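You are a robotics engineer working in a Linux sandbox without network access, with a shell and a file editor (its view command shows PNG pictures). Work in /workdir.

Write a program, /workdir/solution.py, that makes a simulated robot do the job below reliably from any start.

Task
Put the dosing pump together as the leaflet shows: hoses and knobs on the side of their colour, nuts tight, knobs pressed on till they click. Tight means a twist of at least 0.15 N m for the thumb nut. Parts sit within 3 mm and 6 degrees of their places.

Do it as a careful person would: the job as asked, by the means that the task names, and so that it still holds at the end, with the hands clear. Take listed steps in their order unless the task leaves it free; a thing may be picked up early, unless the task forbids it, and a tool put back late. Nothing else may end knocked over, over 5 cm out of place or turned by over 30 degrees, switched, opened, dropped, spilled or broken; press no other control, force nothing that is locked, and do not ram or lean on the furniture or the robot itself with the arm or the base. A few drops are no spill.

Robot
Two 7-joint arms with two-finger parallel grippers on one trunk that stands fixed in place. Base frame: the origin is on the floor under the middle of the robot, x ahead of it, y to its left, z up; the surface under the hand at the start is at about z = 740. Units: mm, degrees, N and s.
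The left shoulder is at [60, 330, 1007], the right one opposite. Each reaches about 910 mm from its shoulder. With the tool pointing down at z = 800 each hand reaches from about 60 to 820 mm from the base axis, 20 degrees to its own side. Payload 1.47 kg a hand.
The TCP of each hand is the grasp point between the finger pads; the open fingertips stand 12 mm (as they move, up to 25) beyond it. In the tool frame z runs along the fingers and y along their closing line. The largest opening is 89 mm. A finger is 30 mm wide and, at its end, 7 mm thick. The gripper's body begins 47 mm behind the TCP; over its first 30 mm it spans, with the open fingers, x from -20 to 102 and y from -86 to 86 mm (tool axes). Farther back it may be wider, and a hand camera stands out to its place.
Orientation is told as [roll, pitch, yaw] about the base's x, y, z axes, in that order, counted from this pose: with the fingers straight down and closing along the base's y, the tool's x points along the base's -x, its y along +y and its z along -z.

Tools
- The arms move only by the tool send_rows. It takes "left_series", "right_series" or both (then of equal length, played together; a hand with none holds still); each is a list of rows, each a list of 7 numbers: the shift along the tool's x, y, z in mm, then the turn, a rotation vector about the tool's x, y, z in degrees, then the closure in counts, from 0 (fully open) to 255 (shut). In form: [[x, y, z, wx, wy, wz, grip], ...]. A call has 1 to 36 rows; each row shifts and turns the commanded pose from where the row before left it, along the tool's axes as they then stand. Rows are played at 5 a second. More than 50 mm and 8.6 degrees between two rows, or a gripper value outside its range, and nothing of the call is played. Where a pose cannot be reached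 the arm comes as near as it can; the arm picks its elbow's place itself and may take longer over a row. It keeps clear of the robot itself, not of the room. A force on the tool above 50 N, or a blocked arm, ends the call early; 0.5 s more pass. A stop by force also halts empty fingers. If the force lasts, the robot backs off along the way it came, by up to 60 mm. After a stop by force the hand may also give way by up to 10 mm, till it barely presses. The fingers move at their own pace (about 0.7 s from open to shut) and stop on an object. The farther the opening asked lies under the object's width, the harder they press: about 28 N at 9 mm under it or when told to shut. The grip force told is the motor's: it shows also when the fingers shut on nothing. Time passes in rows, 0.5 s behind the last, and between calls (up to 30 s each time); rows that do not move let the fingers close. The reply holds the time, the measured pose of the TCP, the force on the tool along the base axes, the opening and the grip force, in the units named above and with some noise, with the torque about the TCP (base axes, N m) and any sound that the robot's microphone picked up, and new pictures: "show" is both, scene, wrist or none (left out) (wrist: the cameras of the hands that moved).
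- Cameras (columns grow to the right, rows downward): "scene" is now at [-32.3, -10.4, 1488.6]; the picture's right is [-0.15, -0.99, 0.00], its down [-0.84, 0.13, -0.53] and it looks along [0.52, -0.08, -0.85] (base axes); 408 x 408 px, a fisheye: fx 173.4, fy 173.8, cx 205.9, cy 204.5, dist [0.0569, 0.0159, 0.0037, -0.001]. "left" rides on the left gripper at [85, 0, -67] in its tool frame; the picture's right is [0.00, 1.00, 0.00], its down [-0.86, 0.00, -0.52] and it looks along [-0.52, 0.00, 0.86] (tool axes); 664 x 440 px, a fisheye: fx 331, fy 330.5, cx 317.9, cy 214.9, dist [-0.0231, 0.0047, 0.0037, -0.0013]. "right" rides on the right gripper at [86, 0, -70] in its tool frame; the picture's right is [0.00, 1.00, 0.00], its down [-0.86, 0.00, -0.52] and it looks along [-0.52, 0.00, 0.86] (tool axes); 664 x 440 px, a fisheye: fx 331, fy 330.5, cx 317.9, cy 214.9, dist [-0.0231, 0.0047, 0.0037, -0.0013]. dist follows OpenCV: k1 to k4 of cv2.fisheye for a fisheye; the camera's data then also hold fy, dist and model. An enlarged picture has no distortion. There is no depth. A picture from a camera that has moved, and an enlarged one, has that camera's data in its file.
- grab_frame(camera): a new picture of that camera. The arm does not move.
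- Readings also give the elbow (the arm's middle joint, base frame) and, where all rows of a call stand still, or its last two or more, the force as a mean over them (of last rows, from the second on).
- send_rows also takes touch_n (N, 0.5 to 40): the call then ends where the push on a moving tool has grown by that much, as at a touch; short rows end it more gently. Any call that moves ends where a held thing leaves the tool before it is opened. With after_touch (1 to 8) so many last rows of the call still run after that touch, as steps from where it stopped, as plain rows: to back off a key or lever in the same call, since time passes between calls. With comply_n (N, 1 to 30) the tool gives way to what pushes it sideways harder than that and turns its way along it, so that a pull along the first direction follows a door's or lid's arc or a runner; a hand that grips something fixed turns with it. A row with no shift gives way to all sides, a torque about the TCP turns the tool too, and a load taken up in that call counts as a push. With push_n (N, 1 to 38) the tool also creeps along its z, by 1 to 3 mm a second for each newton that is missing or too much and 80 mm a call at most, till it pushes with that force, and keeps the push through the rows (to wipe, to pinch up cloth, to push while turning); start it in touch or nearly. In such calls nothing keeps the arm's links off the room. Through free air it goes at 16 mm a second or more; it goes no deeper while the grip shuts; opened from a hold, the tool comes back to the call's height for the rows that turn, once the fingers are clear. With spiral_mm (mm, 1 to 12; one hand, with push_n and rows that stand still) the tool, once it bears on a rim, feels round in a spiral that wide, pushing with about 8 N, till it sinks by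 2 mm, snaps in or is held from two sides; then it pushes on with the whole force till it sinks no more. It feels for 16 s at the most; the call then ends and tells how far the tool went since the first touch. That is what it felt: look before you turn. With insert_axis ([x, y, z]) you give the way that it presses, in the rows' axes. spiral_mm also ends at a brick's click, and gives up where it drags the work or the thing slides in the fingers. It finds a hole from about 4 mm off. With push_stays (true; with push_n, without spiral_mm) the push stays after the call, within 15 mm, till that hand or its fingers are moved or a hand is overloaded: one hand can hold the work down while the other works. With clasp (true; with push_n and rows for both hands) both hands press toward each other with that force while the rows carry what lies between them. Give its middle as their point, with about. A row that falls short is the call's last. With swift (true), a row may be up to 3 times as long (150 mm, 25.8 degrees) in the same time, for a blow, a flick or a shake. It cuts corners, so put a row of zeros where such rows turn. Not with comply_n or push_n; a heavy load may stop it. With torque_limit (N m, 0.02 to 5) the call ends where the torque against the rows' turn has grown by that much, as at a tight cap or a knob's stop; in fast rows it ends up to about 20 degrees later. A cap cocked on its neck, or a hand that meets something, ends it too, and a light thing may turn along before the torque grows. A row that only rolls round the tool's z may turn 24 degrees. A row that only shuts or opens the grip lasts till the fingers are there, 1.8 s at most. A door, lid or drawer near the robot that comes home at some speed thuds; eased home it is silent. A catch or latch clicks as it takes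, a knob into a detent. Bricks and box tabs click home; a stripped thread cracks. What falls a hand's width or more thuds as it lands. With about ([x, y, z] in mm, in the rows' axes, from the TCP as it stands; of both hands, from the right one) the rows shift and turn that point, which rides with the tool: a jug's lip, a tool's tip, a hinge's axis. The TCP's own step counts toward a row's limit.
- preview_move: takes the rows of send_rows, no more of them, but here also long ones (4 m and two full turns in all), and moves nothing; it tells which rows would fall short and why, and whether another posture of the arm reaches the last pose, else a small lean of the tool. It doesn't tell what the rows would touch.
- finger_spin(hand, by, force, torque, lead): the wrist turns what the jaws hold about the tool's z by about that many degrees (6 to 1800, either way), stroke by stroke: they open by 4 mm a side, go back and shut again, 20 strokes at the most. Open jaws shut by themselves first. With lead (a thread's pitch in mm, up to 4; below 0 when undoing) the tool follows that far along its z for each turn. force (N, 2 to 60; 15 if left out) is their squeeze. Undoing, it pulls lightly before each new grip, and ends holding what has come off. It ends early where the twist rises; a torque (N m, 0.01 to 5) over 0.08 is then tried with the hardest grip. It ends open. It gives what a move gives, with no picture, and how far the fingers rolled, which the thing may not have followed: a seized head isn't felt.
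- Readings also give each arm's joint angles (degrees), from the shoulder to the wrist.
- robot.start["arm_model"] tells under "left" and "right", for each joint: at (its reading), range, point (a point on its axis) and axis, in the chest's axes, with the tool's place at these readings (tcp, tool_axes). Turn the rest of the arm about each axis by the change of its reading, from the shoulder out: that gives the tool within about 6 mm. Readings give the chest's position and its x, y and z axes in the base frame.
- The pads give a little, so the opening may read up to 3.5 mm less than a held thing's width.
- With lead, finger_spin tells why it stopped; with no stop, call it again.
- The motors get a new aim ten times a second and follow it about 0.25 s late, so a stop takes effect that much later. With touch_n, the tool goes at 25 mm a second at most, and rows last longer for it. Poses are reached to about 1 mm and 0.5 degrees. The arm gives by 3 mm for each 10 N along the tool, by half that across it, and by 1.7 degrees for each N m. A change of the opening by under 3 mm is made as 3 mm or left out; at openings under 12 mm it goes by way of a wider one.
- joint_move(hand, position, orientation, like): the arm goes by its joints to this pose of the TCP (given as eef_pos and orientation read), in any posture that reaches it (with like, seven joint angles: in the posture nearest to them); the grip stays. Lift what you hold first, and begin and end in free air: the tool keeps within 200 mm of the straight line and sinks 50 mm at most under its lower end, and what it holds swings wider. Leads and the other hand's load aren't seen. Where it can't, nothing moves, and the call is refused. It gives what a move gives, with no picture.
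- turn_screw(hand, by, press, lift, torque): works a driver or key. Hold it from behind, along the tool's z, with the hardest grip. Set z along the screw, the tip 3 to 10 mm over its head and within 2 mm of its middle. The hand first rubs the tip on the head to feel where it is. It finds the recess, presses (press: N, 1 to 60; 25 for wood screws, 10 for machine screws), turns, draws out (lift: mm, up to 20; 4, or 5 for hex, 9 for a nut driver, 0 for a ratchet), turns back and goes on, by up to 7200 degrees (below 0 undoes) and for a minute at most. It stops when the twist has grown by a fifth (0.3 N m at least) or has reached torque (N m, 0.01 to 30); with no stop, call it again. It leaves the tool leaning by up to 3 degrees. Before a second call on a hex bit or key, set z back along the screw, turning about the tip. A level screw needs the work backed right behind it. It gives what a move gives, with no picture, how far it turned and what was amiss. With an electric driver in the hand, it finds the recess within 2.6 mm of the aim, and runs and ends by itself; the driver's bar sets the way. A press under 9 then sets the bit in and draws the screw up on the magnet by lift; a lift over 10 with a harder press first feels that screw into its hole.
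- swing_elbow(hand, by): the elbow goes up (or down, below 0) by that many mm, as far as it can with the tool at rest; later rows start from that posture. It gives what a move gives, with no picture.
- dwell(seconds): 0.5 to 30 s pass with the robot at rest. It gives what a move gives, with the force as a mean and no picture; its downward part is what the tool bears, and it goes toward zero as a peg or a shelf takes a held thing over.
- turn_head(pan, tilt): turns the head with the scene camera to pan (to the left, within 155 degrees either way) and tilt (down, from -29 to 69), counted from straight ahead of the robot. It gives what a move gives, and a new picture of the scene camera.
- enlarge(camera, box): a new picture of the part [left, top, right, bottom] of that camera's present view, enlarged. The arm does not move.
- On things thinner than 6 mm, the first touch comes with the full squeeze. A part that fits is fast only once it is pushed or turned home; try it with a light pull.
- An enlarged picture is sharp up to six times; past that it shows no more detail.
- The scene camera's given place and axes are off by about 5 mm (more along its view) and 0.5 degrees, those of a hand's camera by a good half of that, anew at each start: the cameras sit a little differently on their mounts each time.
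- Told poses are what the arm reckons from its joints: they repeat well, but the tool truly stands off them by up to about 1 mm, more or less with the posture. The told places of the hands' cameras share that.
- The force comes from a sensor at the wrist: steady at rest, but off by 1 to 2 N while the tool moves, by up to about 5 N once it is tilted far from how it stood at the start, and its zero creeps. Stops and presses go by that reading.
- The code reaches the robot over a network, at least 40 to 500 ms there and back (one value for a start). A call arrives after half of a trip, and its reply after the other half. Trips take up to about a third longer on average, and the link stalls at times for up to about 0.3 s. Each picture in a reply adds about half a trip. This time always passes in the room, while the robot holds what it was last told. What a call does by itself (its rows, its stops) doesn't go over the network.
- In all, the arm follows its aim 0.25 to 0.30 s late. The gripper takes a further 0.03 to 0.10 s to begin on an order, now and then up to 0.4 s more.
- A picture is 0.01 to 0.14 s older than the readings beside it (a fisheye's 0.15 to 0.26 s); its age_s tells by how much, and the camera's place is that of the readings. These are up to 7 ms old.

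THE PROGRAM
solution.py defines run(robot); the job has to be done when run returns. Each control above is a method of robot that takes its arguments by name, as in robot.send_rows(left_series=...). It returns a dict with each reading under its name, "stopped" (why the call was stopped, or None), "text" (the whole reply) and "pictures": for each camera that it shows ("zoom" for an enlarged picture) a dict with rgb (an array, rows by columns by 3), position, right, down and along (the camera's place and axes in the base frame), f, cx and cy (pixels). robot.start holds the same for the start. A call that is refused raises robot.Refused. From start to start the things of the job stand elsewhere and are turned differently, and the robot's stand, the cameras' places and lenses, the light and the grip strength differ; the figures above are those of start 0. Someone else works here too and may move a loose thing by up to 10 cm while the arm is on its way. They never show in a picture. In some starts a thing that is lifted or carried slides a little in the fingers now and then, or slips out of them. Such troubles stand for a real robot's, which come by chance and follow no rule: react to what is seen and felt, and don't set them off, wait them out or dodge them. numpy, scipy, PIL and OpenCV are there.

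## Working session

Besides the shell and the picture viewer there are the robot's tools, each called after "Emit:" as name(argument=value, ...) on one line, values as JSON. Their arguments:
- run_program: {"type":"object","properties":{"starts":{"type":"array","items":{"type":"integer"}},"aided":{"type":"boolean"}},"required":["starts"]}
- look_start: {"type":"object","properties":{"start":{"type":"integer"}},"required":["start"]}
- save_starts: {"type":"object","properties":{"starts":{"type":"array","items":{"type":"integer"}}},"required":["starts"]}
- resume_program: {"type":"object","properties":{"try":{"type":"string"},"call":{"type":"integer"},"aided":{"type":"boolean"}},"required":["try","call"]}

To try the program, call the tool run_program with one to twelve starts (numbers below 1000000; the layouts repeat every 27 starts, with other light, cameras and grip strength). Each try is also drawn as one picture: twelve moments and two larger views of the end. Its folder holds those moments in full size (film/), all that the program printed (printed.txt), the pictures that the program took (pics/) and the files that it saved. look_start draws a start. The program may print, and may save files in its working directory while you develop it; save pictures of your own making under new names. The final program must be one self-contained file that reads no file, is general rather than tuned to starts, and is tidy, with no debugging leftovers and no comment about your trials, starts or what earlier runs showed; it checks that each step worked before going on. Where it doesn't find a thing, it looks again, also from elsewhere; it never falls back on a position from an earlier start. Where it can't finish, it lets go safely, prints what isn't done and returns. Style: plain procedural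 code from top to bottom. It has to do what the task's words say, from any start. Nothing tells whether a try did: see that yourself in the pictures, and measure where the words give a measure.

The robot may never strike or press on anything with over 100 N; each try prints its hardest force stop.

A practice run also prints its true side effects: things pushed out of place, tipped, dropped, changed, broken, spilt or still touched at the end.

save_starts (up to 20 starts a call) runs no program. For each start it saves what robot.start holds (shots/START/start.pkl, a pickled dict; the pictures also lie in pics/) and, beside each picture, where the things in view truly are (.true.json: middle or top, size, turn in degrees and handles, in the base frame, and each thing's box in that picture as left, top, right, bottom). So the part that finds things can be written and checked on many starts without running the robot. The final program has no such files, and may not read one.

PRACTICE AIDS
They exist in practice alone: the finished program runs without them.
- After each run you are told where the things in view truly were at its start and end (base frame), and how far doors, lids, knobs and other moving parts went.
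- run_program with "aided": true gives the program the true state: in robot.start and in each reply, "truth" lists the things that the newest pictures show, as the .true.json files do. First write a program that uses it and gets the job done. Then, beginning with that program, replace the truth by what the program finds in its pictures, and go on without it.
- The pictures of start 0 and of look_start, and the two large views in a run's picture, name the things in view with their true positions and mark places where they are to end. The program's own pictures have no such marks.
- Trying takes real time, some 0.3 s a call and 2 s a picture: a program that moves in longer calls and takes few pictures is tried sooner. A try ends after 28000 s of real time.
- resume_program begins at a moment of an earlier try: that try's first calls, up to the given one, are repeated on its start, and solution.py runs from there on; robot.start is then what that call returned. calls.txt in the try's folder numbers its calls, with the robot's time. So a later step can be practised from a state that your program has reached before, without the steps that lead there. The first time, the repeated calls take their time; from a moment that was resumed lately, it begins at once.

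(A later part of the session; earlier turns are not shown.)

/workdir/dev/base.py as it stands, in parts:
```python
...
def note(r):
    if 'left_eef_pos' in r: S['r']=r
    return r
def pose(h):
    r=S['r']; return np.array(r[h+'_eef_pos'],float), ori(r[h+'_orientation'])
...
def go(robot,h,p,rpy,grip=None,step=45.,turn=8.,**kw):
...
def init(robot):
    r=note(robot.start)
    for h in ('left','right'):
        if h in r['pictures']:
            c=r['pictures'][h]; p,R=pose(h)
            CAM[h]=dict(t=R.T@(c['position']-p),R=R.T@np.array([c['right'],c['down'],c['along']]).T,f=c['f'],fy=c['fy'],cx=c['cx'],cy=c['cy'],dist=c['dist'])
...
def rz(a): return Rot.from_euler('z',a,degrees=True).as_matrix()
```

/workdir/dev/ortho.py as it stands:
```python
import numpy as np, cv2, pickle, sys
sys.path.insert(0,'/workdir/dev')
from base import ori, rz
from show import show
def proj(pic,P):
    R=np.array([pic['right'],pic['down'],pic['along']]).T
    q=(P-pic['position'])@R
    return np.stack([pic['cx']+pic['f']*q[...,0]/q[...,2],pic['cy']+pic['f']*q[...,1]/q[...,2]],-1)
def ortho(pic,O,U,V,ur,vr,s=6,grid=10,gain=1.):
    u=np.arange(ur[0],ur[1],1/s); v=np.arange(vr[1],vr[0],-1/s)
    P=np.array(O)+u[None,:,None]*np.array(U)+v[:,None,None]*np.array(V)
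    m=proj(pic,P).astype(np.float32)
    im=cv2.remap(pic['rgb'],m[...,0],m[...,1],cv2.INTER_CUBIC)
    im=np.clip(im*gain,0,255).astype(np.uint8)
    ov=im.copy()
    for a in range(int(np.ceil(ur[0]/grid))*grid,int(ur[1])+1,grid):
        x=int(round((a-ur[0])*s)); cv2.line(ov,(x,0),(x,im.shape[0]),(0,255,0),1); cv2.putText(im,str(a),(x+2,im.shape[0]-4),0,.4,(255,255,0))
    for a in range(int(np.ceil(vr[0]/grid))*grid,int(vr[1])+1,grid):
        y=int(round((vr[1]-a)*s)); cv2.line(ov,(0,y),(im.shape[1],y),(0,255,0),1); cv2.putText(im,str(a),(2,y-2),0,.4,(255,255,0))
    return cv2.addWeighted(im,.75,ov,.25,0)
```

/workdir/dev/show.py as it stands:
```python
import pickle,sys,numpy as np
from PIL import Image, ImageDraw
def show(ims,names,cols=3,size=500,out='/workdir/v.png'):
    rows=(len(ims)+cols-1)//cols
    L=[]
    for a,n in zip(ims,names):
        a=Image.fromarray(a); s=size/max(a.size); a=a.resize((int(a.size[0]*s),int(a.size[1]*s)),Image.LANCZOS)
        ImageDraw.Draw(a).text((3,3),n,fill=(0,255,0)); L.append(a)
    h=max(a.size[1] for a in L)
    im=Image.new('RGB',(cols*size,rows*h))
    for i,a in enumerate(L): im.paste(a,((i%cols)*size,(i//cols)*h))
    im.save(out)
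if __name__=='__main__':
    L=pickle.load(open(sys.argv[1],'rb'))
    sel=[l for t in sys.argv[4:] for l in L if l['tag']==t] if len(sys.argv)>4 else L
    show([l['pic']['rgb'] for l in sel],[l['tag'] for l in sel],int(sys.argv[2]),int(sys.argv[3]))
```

View /workdir/v.png

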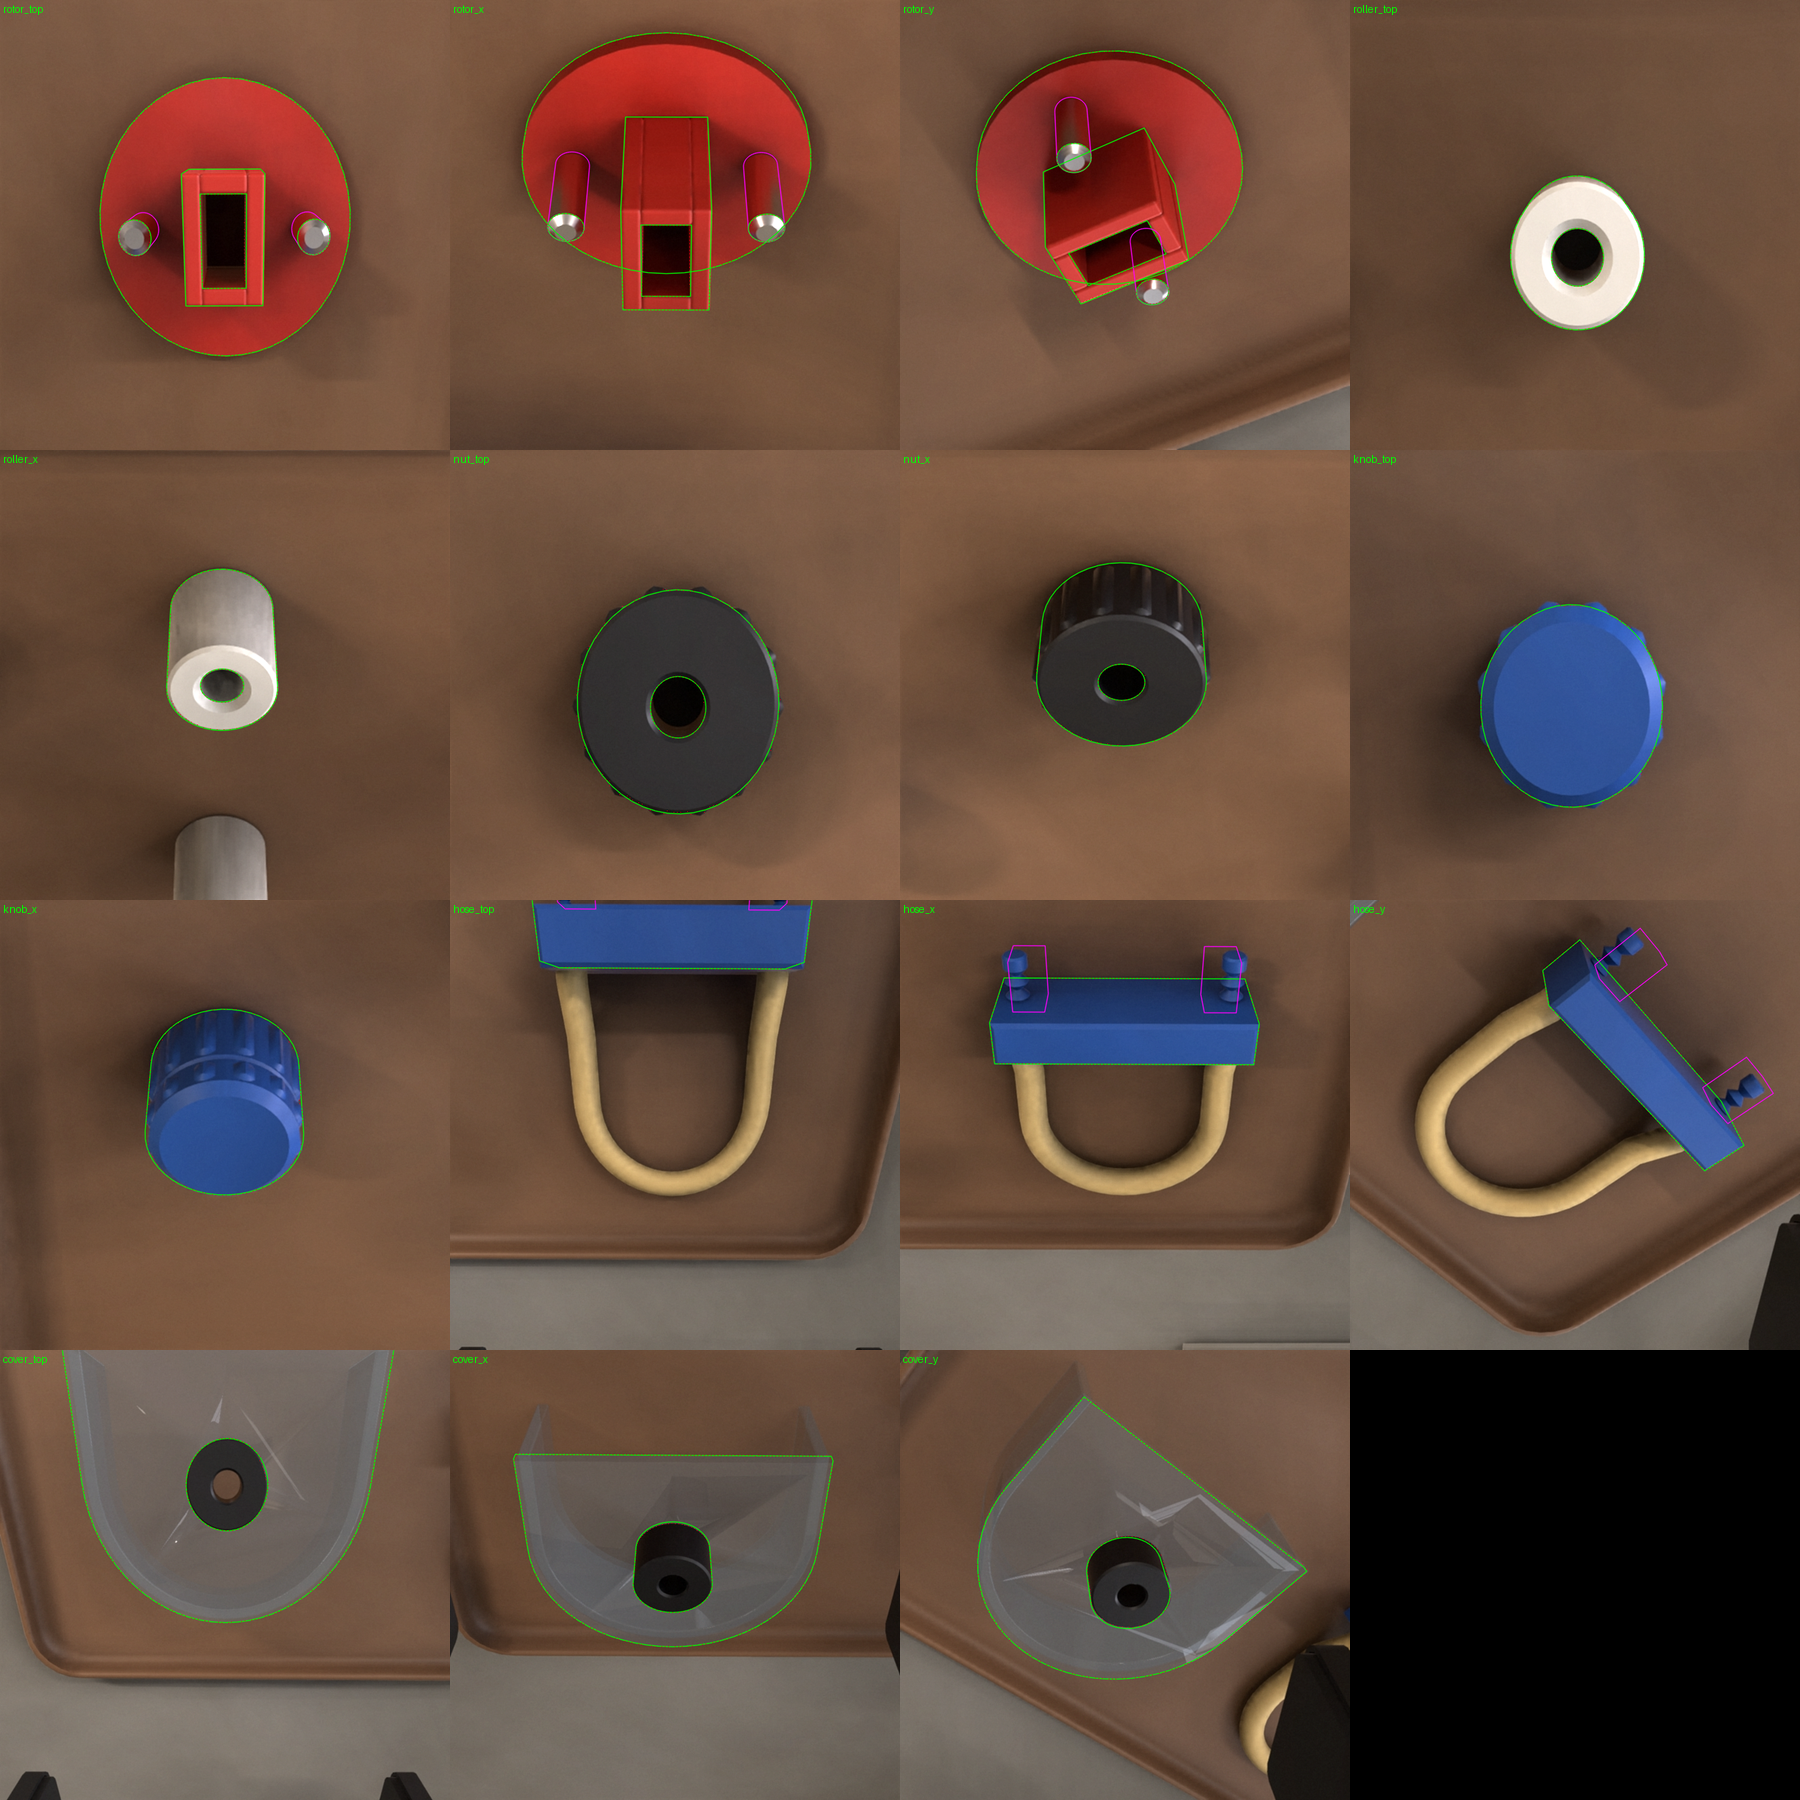

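```bash
cd /workdir; cat > dev/lay.py <<'E'
import json,glob,numpy as np
def things(s):
    th={}
    for f in glob.glob(f'/workdir/shots/{s}/pics/*.true.json'):
        for t in json.load(open(f))['things']: th[(t['name'],tuple(t['centre']))]=t
    return list(th.values())
if __name__=='__main__':
  SH={'L':np.array([60,330]),'R':np.array([60,-330])}
  for s in range(27):
    T=things(s); p=[t for t in T if t['name']=='dosing pump'][0]
    a=np.radians(p['yaw']); R=np.array([[np.cos(a),-np.sin(a)],[np.sin(a),np.cos(a)]]); c=np.array(p['centre'][:2])
    d=lambda q:'%3.0f/%3.0f'%tuple(np.linalg.norm(c+R@q-SH[h]) for h in 'LR')
    o=f"{s:2d} {c} {p['yaw']:5.0f} Yhead {d([-60,30])} Ysock {d([-60,-10])} Yknob {d([-27,-62])} | Bhead {d([60,30])} Bsock {d([60,-10])} Bknob {d([27,-62])} | "
    for t in T:
        if 'cover' in t['name']: o+='cov %3.0f '%min(np.linalg.norm(np.array(t['centre'][:2])-[5,0]-SH[h]) for h in 'LR')
        if 'hose' in t['name']: o+='hose %3.0f '%min(np.linalg.norm(np.array(t['centre'][:2])-[27,0]-SH[h]) for h in 'LR')
    print(o)
  seen=set()
  for s in range(30):
    for t in things(s):
        if not any(k in t['name'] for k in('pump r','hose','cover','nut','knob','dosing pump','brown')): print(s,t['name'],t['centre'],t['size'],t['yaw'],t['tilt'])
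E
python3 dev/lay.py
```

```text
 0 [592.  54.]  -157 Yhead 661/709 Ysock 632/717 Yknob 572/698 | Bhead 588/591 Bsock 555/600 Bknob 535/647 | hose 557 cov 572 hose 569 cov 572 
 1 [578. -50.]   -14 Yhead 576/568 Ysock 592/539 Yknob 644/528 | Bhead 688/654 Bsock 702/628 Bknob 693/571 | hose 612 cov 621 hose 604 cov 633 
 2 [596. -93.]   -10 Yhead 616/556 Ysock 636/531 Yknob 692/530 | Bhead 724/653 Bsock 741/632 Bknob 737/578 | hose 636 cov 627 hose 595 cov 628 
 3 [596. -46.]    78 Yhead 654/546 Ysock 689/578 Yknob 722/640 | Bhead 605/625 Bsock 643/654 Bknob 703/672 | hose 565 cov 568 hose 549 cov 572 
 4 [540. -33.]    86 Yhead 613/506 Ysock 645/540 Yknob 669/602 | Bhead 545/579 Bsock 580/609 Bknob 641/631 | hose 564 cov 571 hose 549 cov 572 
 5 [544. -37.]    -6 Yhead 541/539 Ysock 563/513 Yknob 620/508 | Bhead 646/632 Bsock 664/609 Bknob 664/554 | hose 550 cov 573 hose 557 cov 570 
 6 [574. -87.]   -89 Yhead 650/622 Ysock 617/587 Yknob 597/526 | Bhead 724/575 Bsock 695/537 Bknob 635/501 | hose 578 cov 574 hose 545 cov 579 
 7 [664. -85.]   102 Yhead 758/614 Ysock 784/654 Yknob 796/709 | Bhead 669/636 Bsock 698/675 Bknob 759/718 | hose 674 cov 675 hose 646 cov 689 
 8 [ 686. -145.]   -88 Yhead 774/699 Ysock 741/661 Yknob 721/601 | Bhead 847/670 Bsock 818/631 Bknob 757/586 | hose 690 cov 685 hose 646 cov 687 
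 9 [612. -92.]   -41 Yhead 638/606 Ysock 634/568 Yknob 667/534 | Bhead 757/655 Bsock 754/621 Bknob 721/559 | hose 674 cov 675 hose 645 cov 677 
10 [571. -88.]  -180 Yhead 726/609 Ysock 702/624 Yknob 645/618 | Bhead 636/498 Bsock 608/517 Bknob 601/572 | hose 632 cov 631 hose 595 cov 628 
11 [499. -37.]  -164 Yhead 632/578 Ysock 600/588 Yknob 539/575 | Bhead 567/462 Bsock 532/475 Bknob 506/525 | hose 571 cov 559 hose 557 cov 563 
12 [733. -89.]   -92 Yhead 792/766 Ysock 756/730 Yknob 726/669 | Bhead 850/724 Bsock 816/685 Bknob 754/647 | hose 722 cov 724 hose 699 cov 739 
13 [561. -56.]   166 Yhead 699/598 Ysock 684/623 Yknob 636/633 | Bhead 592/507 Bsock 574/536 Bknob 585/597 | hose 564 cov 571 hose 555 cov 568 
14 [511. -89.]   -19 Yhead 549/497 Ysock 566/465 Yknob 620/448 | Bhead 660/575 Bsock 675/547 Bknob 667/488 | hose 579 cov 576 hose 553 cov 570 
15 [652.  11.]    29 Yhead 616/624 Ysock 651/623 Yknob 712/658 | Bhead 683/744 Bsock 715/743 Bknob 739/712 | hose 603 cov 620 hose 601 cov 622 
16 [541. -14.]   161 Yhead 658/592 Ysock 647/621 Yknob 603/641 | Bhead 544/516 Bsock 531/549 Bknob 550/611 | hose 560 cov 570 hose 565 cov 567 
17 [591. -80.]    16 Yhead 612/534 Ysock 646/526 Yknob 707/553 | Bhead 685/651 Bsock 716/645 Bknob 737/607 | hose 626 cov 627 hose 590 cov 631 
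18 [697. -44.]  -103 Yhead 752/759 Ysock 713/729 Yknob 671/668 | Bhead 787/689 Bsock 750/655 Bknob 689/633 | hose 658 cov 683 hose 648 cov 672 
19 [ 591. -146.]   164 Yhead 780/597 Ysock 764/617 Yknob 714/621 | Bhead 674/496 Bsock 655/520 Bknob 663/579 | hose 645 cov 642 hose 608 cov 637 
20 [510. -88.]   -82 Yhead 590/562 Ysock 562/526 Yknob 555/465 | Bhead 680/523 Bsock 656/484 Bknob 600/443 | hose 583 cov 583 hose 541 cov 585 
21 [534.  53.]   174 Yhead 616/634 Ysock 601/660 Yknob 552/673 | Bhead 509/546 Bsock 490/576 Bknob 501/637 | hose 557 cov 574 hose 571 cov 574 
22 [567.  51.]    76 Yhead 569/569 Ysock 606/596 Yknob 646/656 | Bhead 537/665 Bsock 576/688 Bknob 633/695 | hose 593 cov 628 hose 617 cov 622 
23 [592.   7.]   -56 Yhead 583/661 Ysock 564/621 Yknob 574/568 | Bhead 689/664 Bsock 674/624 Bknob 625/569 | hose 609 cov 621 hose 606 cov 620 
24 [565.   2.]    27 Yhead 547/549 Ysock 584/544 Yknob 645/574 | Bhead 610/668 Bsock 643/663 Bknob 669/628 | hose 611 cov 619 hose 606 cov 632 
25 [669.  69.]    31 Yhead 604/670 Ysock 638/668 Yknob 699/701 | Bhead 677/790 Bsock 707/788 Bknob 729/755 | hose 696 cov 723 hose 716 cov 718 
26 [ 572. -108.]   -87 Yhead 657/609 Ysock 626/573 Yknob 611/512 | Bhead 737/569 Bsock 710/530 Bknob 650/491 | hose 579 cov 576 hose 545 cov 579 
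1 spray rose [590.0, -655.0, 754.0] [41.0, 41.0, 20.0] -90.0 0
25 new cartridge [685.0, -710.0, 764.0] [18.0, 18.0, 40.0] -90.0 0
```

```bash
cd /workdir; cat > dev/tops.py <<'E'
import sys; sys.path.insert(0,'/workdir/dev')
from ortho import *
def fproj(c,P):
    R=np.array([c['right'],c['down'],c['along']]).T; q=(P-c['position'])@R
    r=np.hypot(q[...,0],q[...,1]); th=np.arctan2(r,q[...,2]); k=c['dist']
    d=th*(1+k[0]*th**2+k[1]*th**4+k[2]*th**6+k[3]*th**8)/np.maximum(r,1e-9)
    return np.stack([c['cx']+c['f']*d*q[...,0],c['cy']+c['fy']*d*q[...,1]],-1)
import ortho as O
O.proj=fproj
if __name__=='__main__':
  ims=[];N=[]
  for s in (0,1,7,8,11,12,15,18,19,20,25,26):
    d=pickle.load(open(f'/workdir/shots/{s}/start.pkl','rb'))
    ims.append(O.ortho(d['pictures']['scene'],[0,0,740],[0,-1,0],[1,0,0],(-700,700),(100,1100),s=.42,grid=100,gain=1.3)); N.append(str(s))
  show(ims,N,3,588)
E
python3 dev/tops.py
```

```text
(no output)
```

View /workdir/v.png

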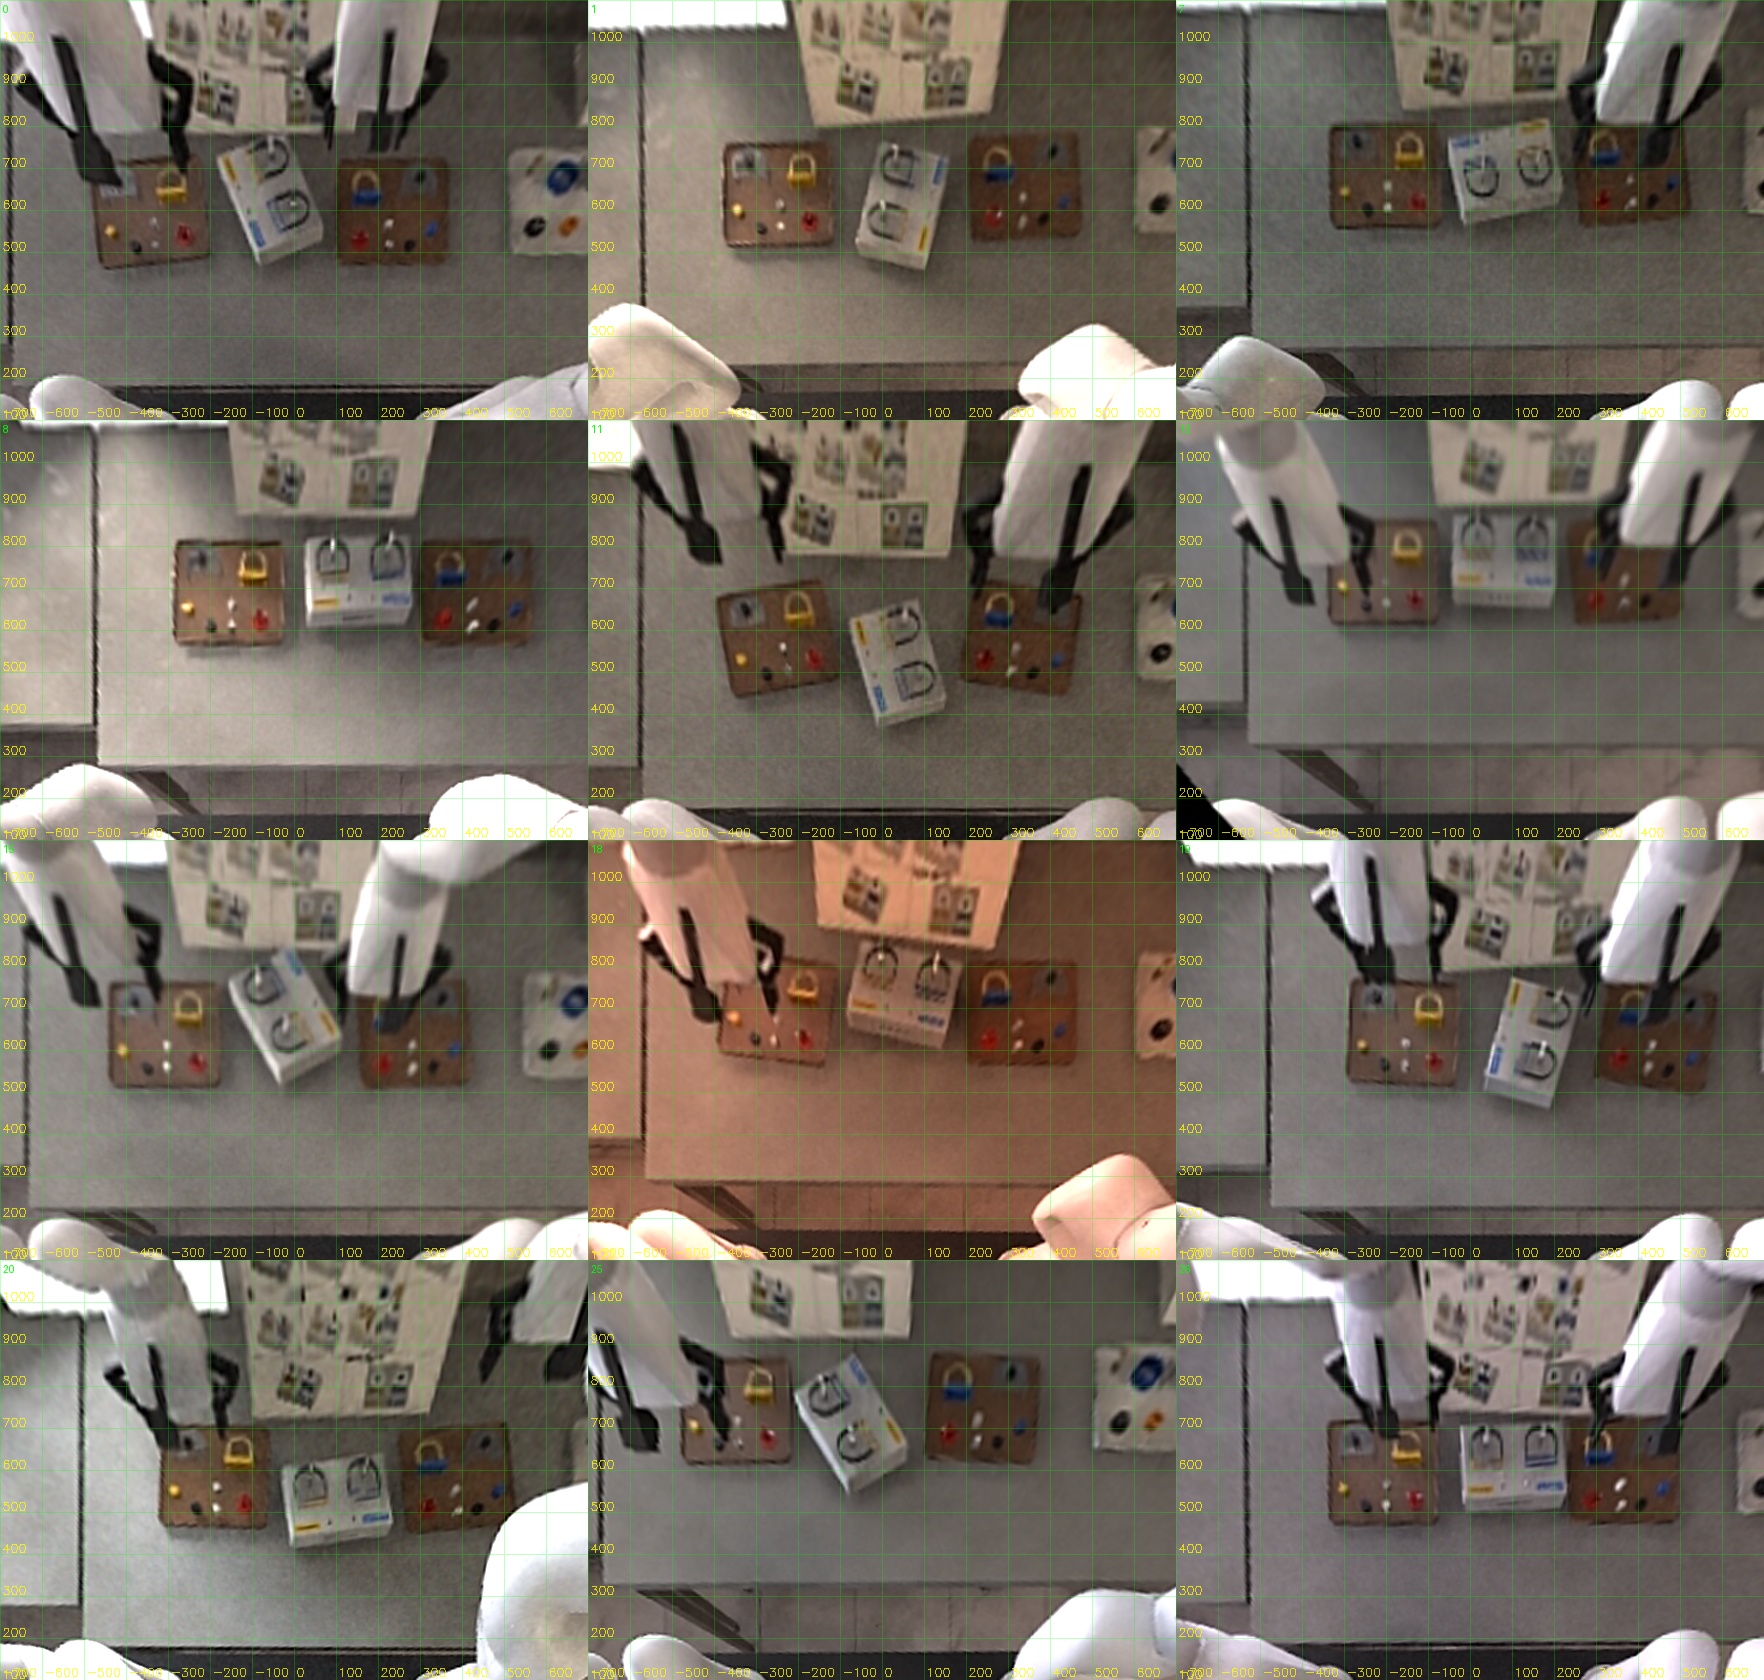

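```bash
cd /workdir; cat > dev/e4.py <<'E'
def pr(tag,r,h='right'):
    note(r); print(tag,r['clock'],r[h+'_eef_pos'],r[h+'_orientation'],r[h+'_wrist_force'],r[h+'_wrist_torque'],r[h+'_opening'],r[h+'_gripper_force'],r['stopped'],r[h+'_joint angles'])
def run(robot):
    init(robot); h='right'
    c=np.array([733,-89,792.]); Rp=rz(-92); P=c+Rp@[60,-10,0]
    go(robot,h,[P[0]-30,P[1],900],[0,0,-92],grip=160)
    go(robot,h,[P[0],P[1],850],[0,0,-92],show='wrist')
    go(robot,h,[P[0],P[1],819],[0,0,-92],step=10,touch_n=5)
    pr('shut',robot.send_rows(right_series=[[0,0,0,0,0,0,255]],show='wrist'))
    R=pose(h)[1]
    for i in range(5):
        pr('pull',robot.send_rows(right_series=[[*(R.T@[-4,0,0]),0,0,0,255]]*5))
    pr('open',robot.send_rows(right_series=[[0,0,0,0,0,0,160]],show='wrist'))
    r=robot.send_rows(right_series=[[0,0,-30,0,0,0,160]]*5,show='both')
    print([t for t in r['truth'] if 'dosing' in t['name'] or 'leaf' in t['name']])
E
cat dev/base.py dev/e4.py > solution.py
```

```text
(no output)
```

Emit:
run_program(starts=[12], aided=true)

```text
start 12: the program ran to its end; ended at 19 s after 11 calls; force stops 0; side effects: none; picture: runs/008_start12/film.png
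truly, at the start (base frame, mm): dosing pump middle [733.0, -89.0, 792.0], turned -92.0 degrees; pump rotor middle [665.0, 120.0, 756.0], turned -90.0 degrees; pump roller middle [645.0, 185.0, 753.0], turned -90.0 degrees; pump roller middle [695.0, 185.0, 753.0], turned -90.0 degrees; yellow pump hose middle [782.0, 135.0, 755.0], turned -90.0 degrees; pump cover middle [785.0, 250.0, 765.0], turned -90.0 degrees; pump rotor middle [667.0, -309.0, 756.0], turned -86.0 degrees; pump roller middle [653.0, -375.0, 753.0], turned -86.0 degrees; pump roller middle [702.0, -372.0, 753.0], turned -86.0 degrees; blue pump hose middle [786.0, -315.0, 755.0], turned -86.0 degrees; pump cover middle [797.0, -429.0, 765.0], turned -86.0 degrees; thumb nut middle [650.0, 235.0, 750.0], turned -90.0 degrees; yellow speed knob middle [685.0, 285.0, 753.0], turned -90.0 degrees; thumb nut middle [661.0, -425.0, 750.0], turned -86.0 degrees; blue speed knob middle [700.0, -472.0, 753.0], turned -86.0 degrees; brown detergent tray middle [730.0, 195.0, 746.0], turned -90.0 degrees
truly, at the end (base frame, mm): dosing pump middle [639.0, -90.0, 792.0], turned -94.0 degrees; pump rotor middle [665.0, 120.0, 756.0], turned -90.0 degrees; pump roller middle [645.0, 185.0, 753.0], turned -90.0 degrees; pump roller middle [695.0, 185.0, 753.0], turned -90.0 degrees; yellow pump hose middle [782.0, 135.0, 755.0], turned -90.0 degrees; pump cover middle [785.0, 250.0, 765.0], turned -90.0 degrees; pump rotor middle [667.0, -309.0, 756.0], turned -86.0 degrees; pump roller middle [653.0, -375.0, 753.0], turned -86.0 degrees; pump roller middle [702.0, -372.0, 753.0], turned -86.0 degrees; blue pump hose middle [786.0, -315.0, 755.0], turned -86.0 degrees; pump cover middle [797.0, -429.0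, 765.0], turned -86.0 degrees; thumb nut middle [650.0, 235.0, 750.0], turned -90.0 degrees; yellow speed knob middle [685.0, 285.0, 753.0], turned -90.0 degrees; thumb nut middle [661.0, -425.0, 750.0], turned -86.0 degrees; blue speed knob middle [700.0, -472.0, 753.0], turned -86.0 degrees; brown rinse aid tray middle [738.0, -379.0, 746.0], turned -86.0 degrees
right go [ 690.9 -148.6  900. ] [0, 0, -92] -> [691.5, -148.6, 899.9] [-0.3, -0.1, -92.0] F [0.1, -0.1, 0.1] T [0.02, 0.0, 0.01] op 32.9 0.1 None t 3.0
right go [ 720.9 -148.6  850. ] [0, 0, -92] -> [721.1, -149.0, 850.5] [0.3, 0.2, -91.8] F [0.2, 0.4, 0.1] T [-0.05, 0.02, 0.0] op 32.9 0.0 None t 4.1
right go [ 720.9 -148.6  819. ] [0, 0, -92] -> [720.9, -148.7, 820.5] [0.4, -0.3, -92.4] F [-1.4, -0.7, 3.0] T [-0.03, -0.16, -0.03] op 32.9 0.1 None t 6.0
shut 7.0 [721.0, -148.6, 819.1] [0.2, -0.1, -92.1] [2.6, -0.1, 1.8] [-0.06, -0.01, 0.16] 16.6 28.0 None [172.0, -61.9, -134.3, 60.1, -41.6, 72.5, -55.3]
pull 8.7 [704.3, -150.3, 819.4] [0.7, 0.0, -93.5] [7.3, 0.7, 1.5] [0.1, -0.56, -0.67] 17.0 28.3 None [168.2, -58.1, -133.1, 69.0, -41.9, 68.8, -51.4]
pull 10.3 [684.3, -150.6, 819.5] [0.8, 0.0, -93.6] [9.4, -0.7, 0.0] [0.13, -0.12, -0.7] 17.0 27.5 None [165.6, -54.1, -132.9, 76.8, -40.9, 65.7, -49.5]
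pull 12.0 [665.4, -150.2, 819.9] [0.8, 0.0, -93.6] [10.0, 0.7, -0.1] [-0.17, 0.16, -0.48] 17.0 27.1 None [162.7, -51.2, -131.5, 83.2, -41.1, 63.4, -47.5]
pull 13.6 [645.3, -149.4, 820.2] [0.8, 0.0, -93.5] [8.6, -1.7, 2.5] [-0.17, -0.07, -0.57] 17.0 27.9 None [160.1, -48.4, -130.0, 89.3, -41.2, 61.2, -45.8]
pull 15.3 [625.1, -149.6, 820.3] [0.9, 0.0, -93.8] [8.7, -0.8, 0.2] [-0.06, 0.0, -0.72] 17.0 28.2 None [158.3, -44.7, -129.9, 95.4, -39.8, 58.3, -44.5]
open 16.8 [625.1, -149.6, 820.3] [0.9, 0.0, -93.8] [0.2, 0.2, 0.2] [-0.02, 0.03, 0.0] 32.9 0.1 None [158.2, -44.8, -129.8, 95.3, -39.9, 58.4, -44.4]
[{'name': 'dosing pump', 'centre': [639.0, -90.0, 792.0], 'size': [230.0, 160.0, 104.0], 'yaw': -94.0, 'tilt': 0, 'foot_top_z': [740.0, 844.0]}]
```

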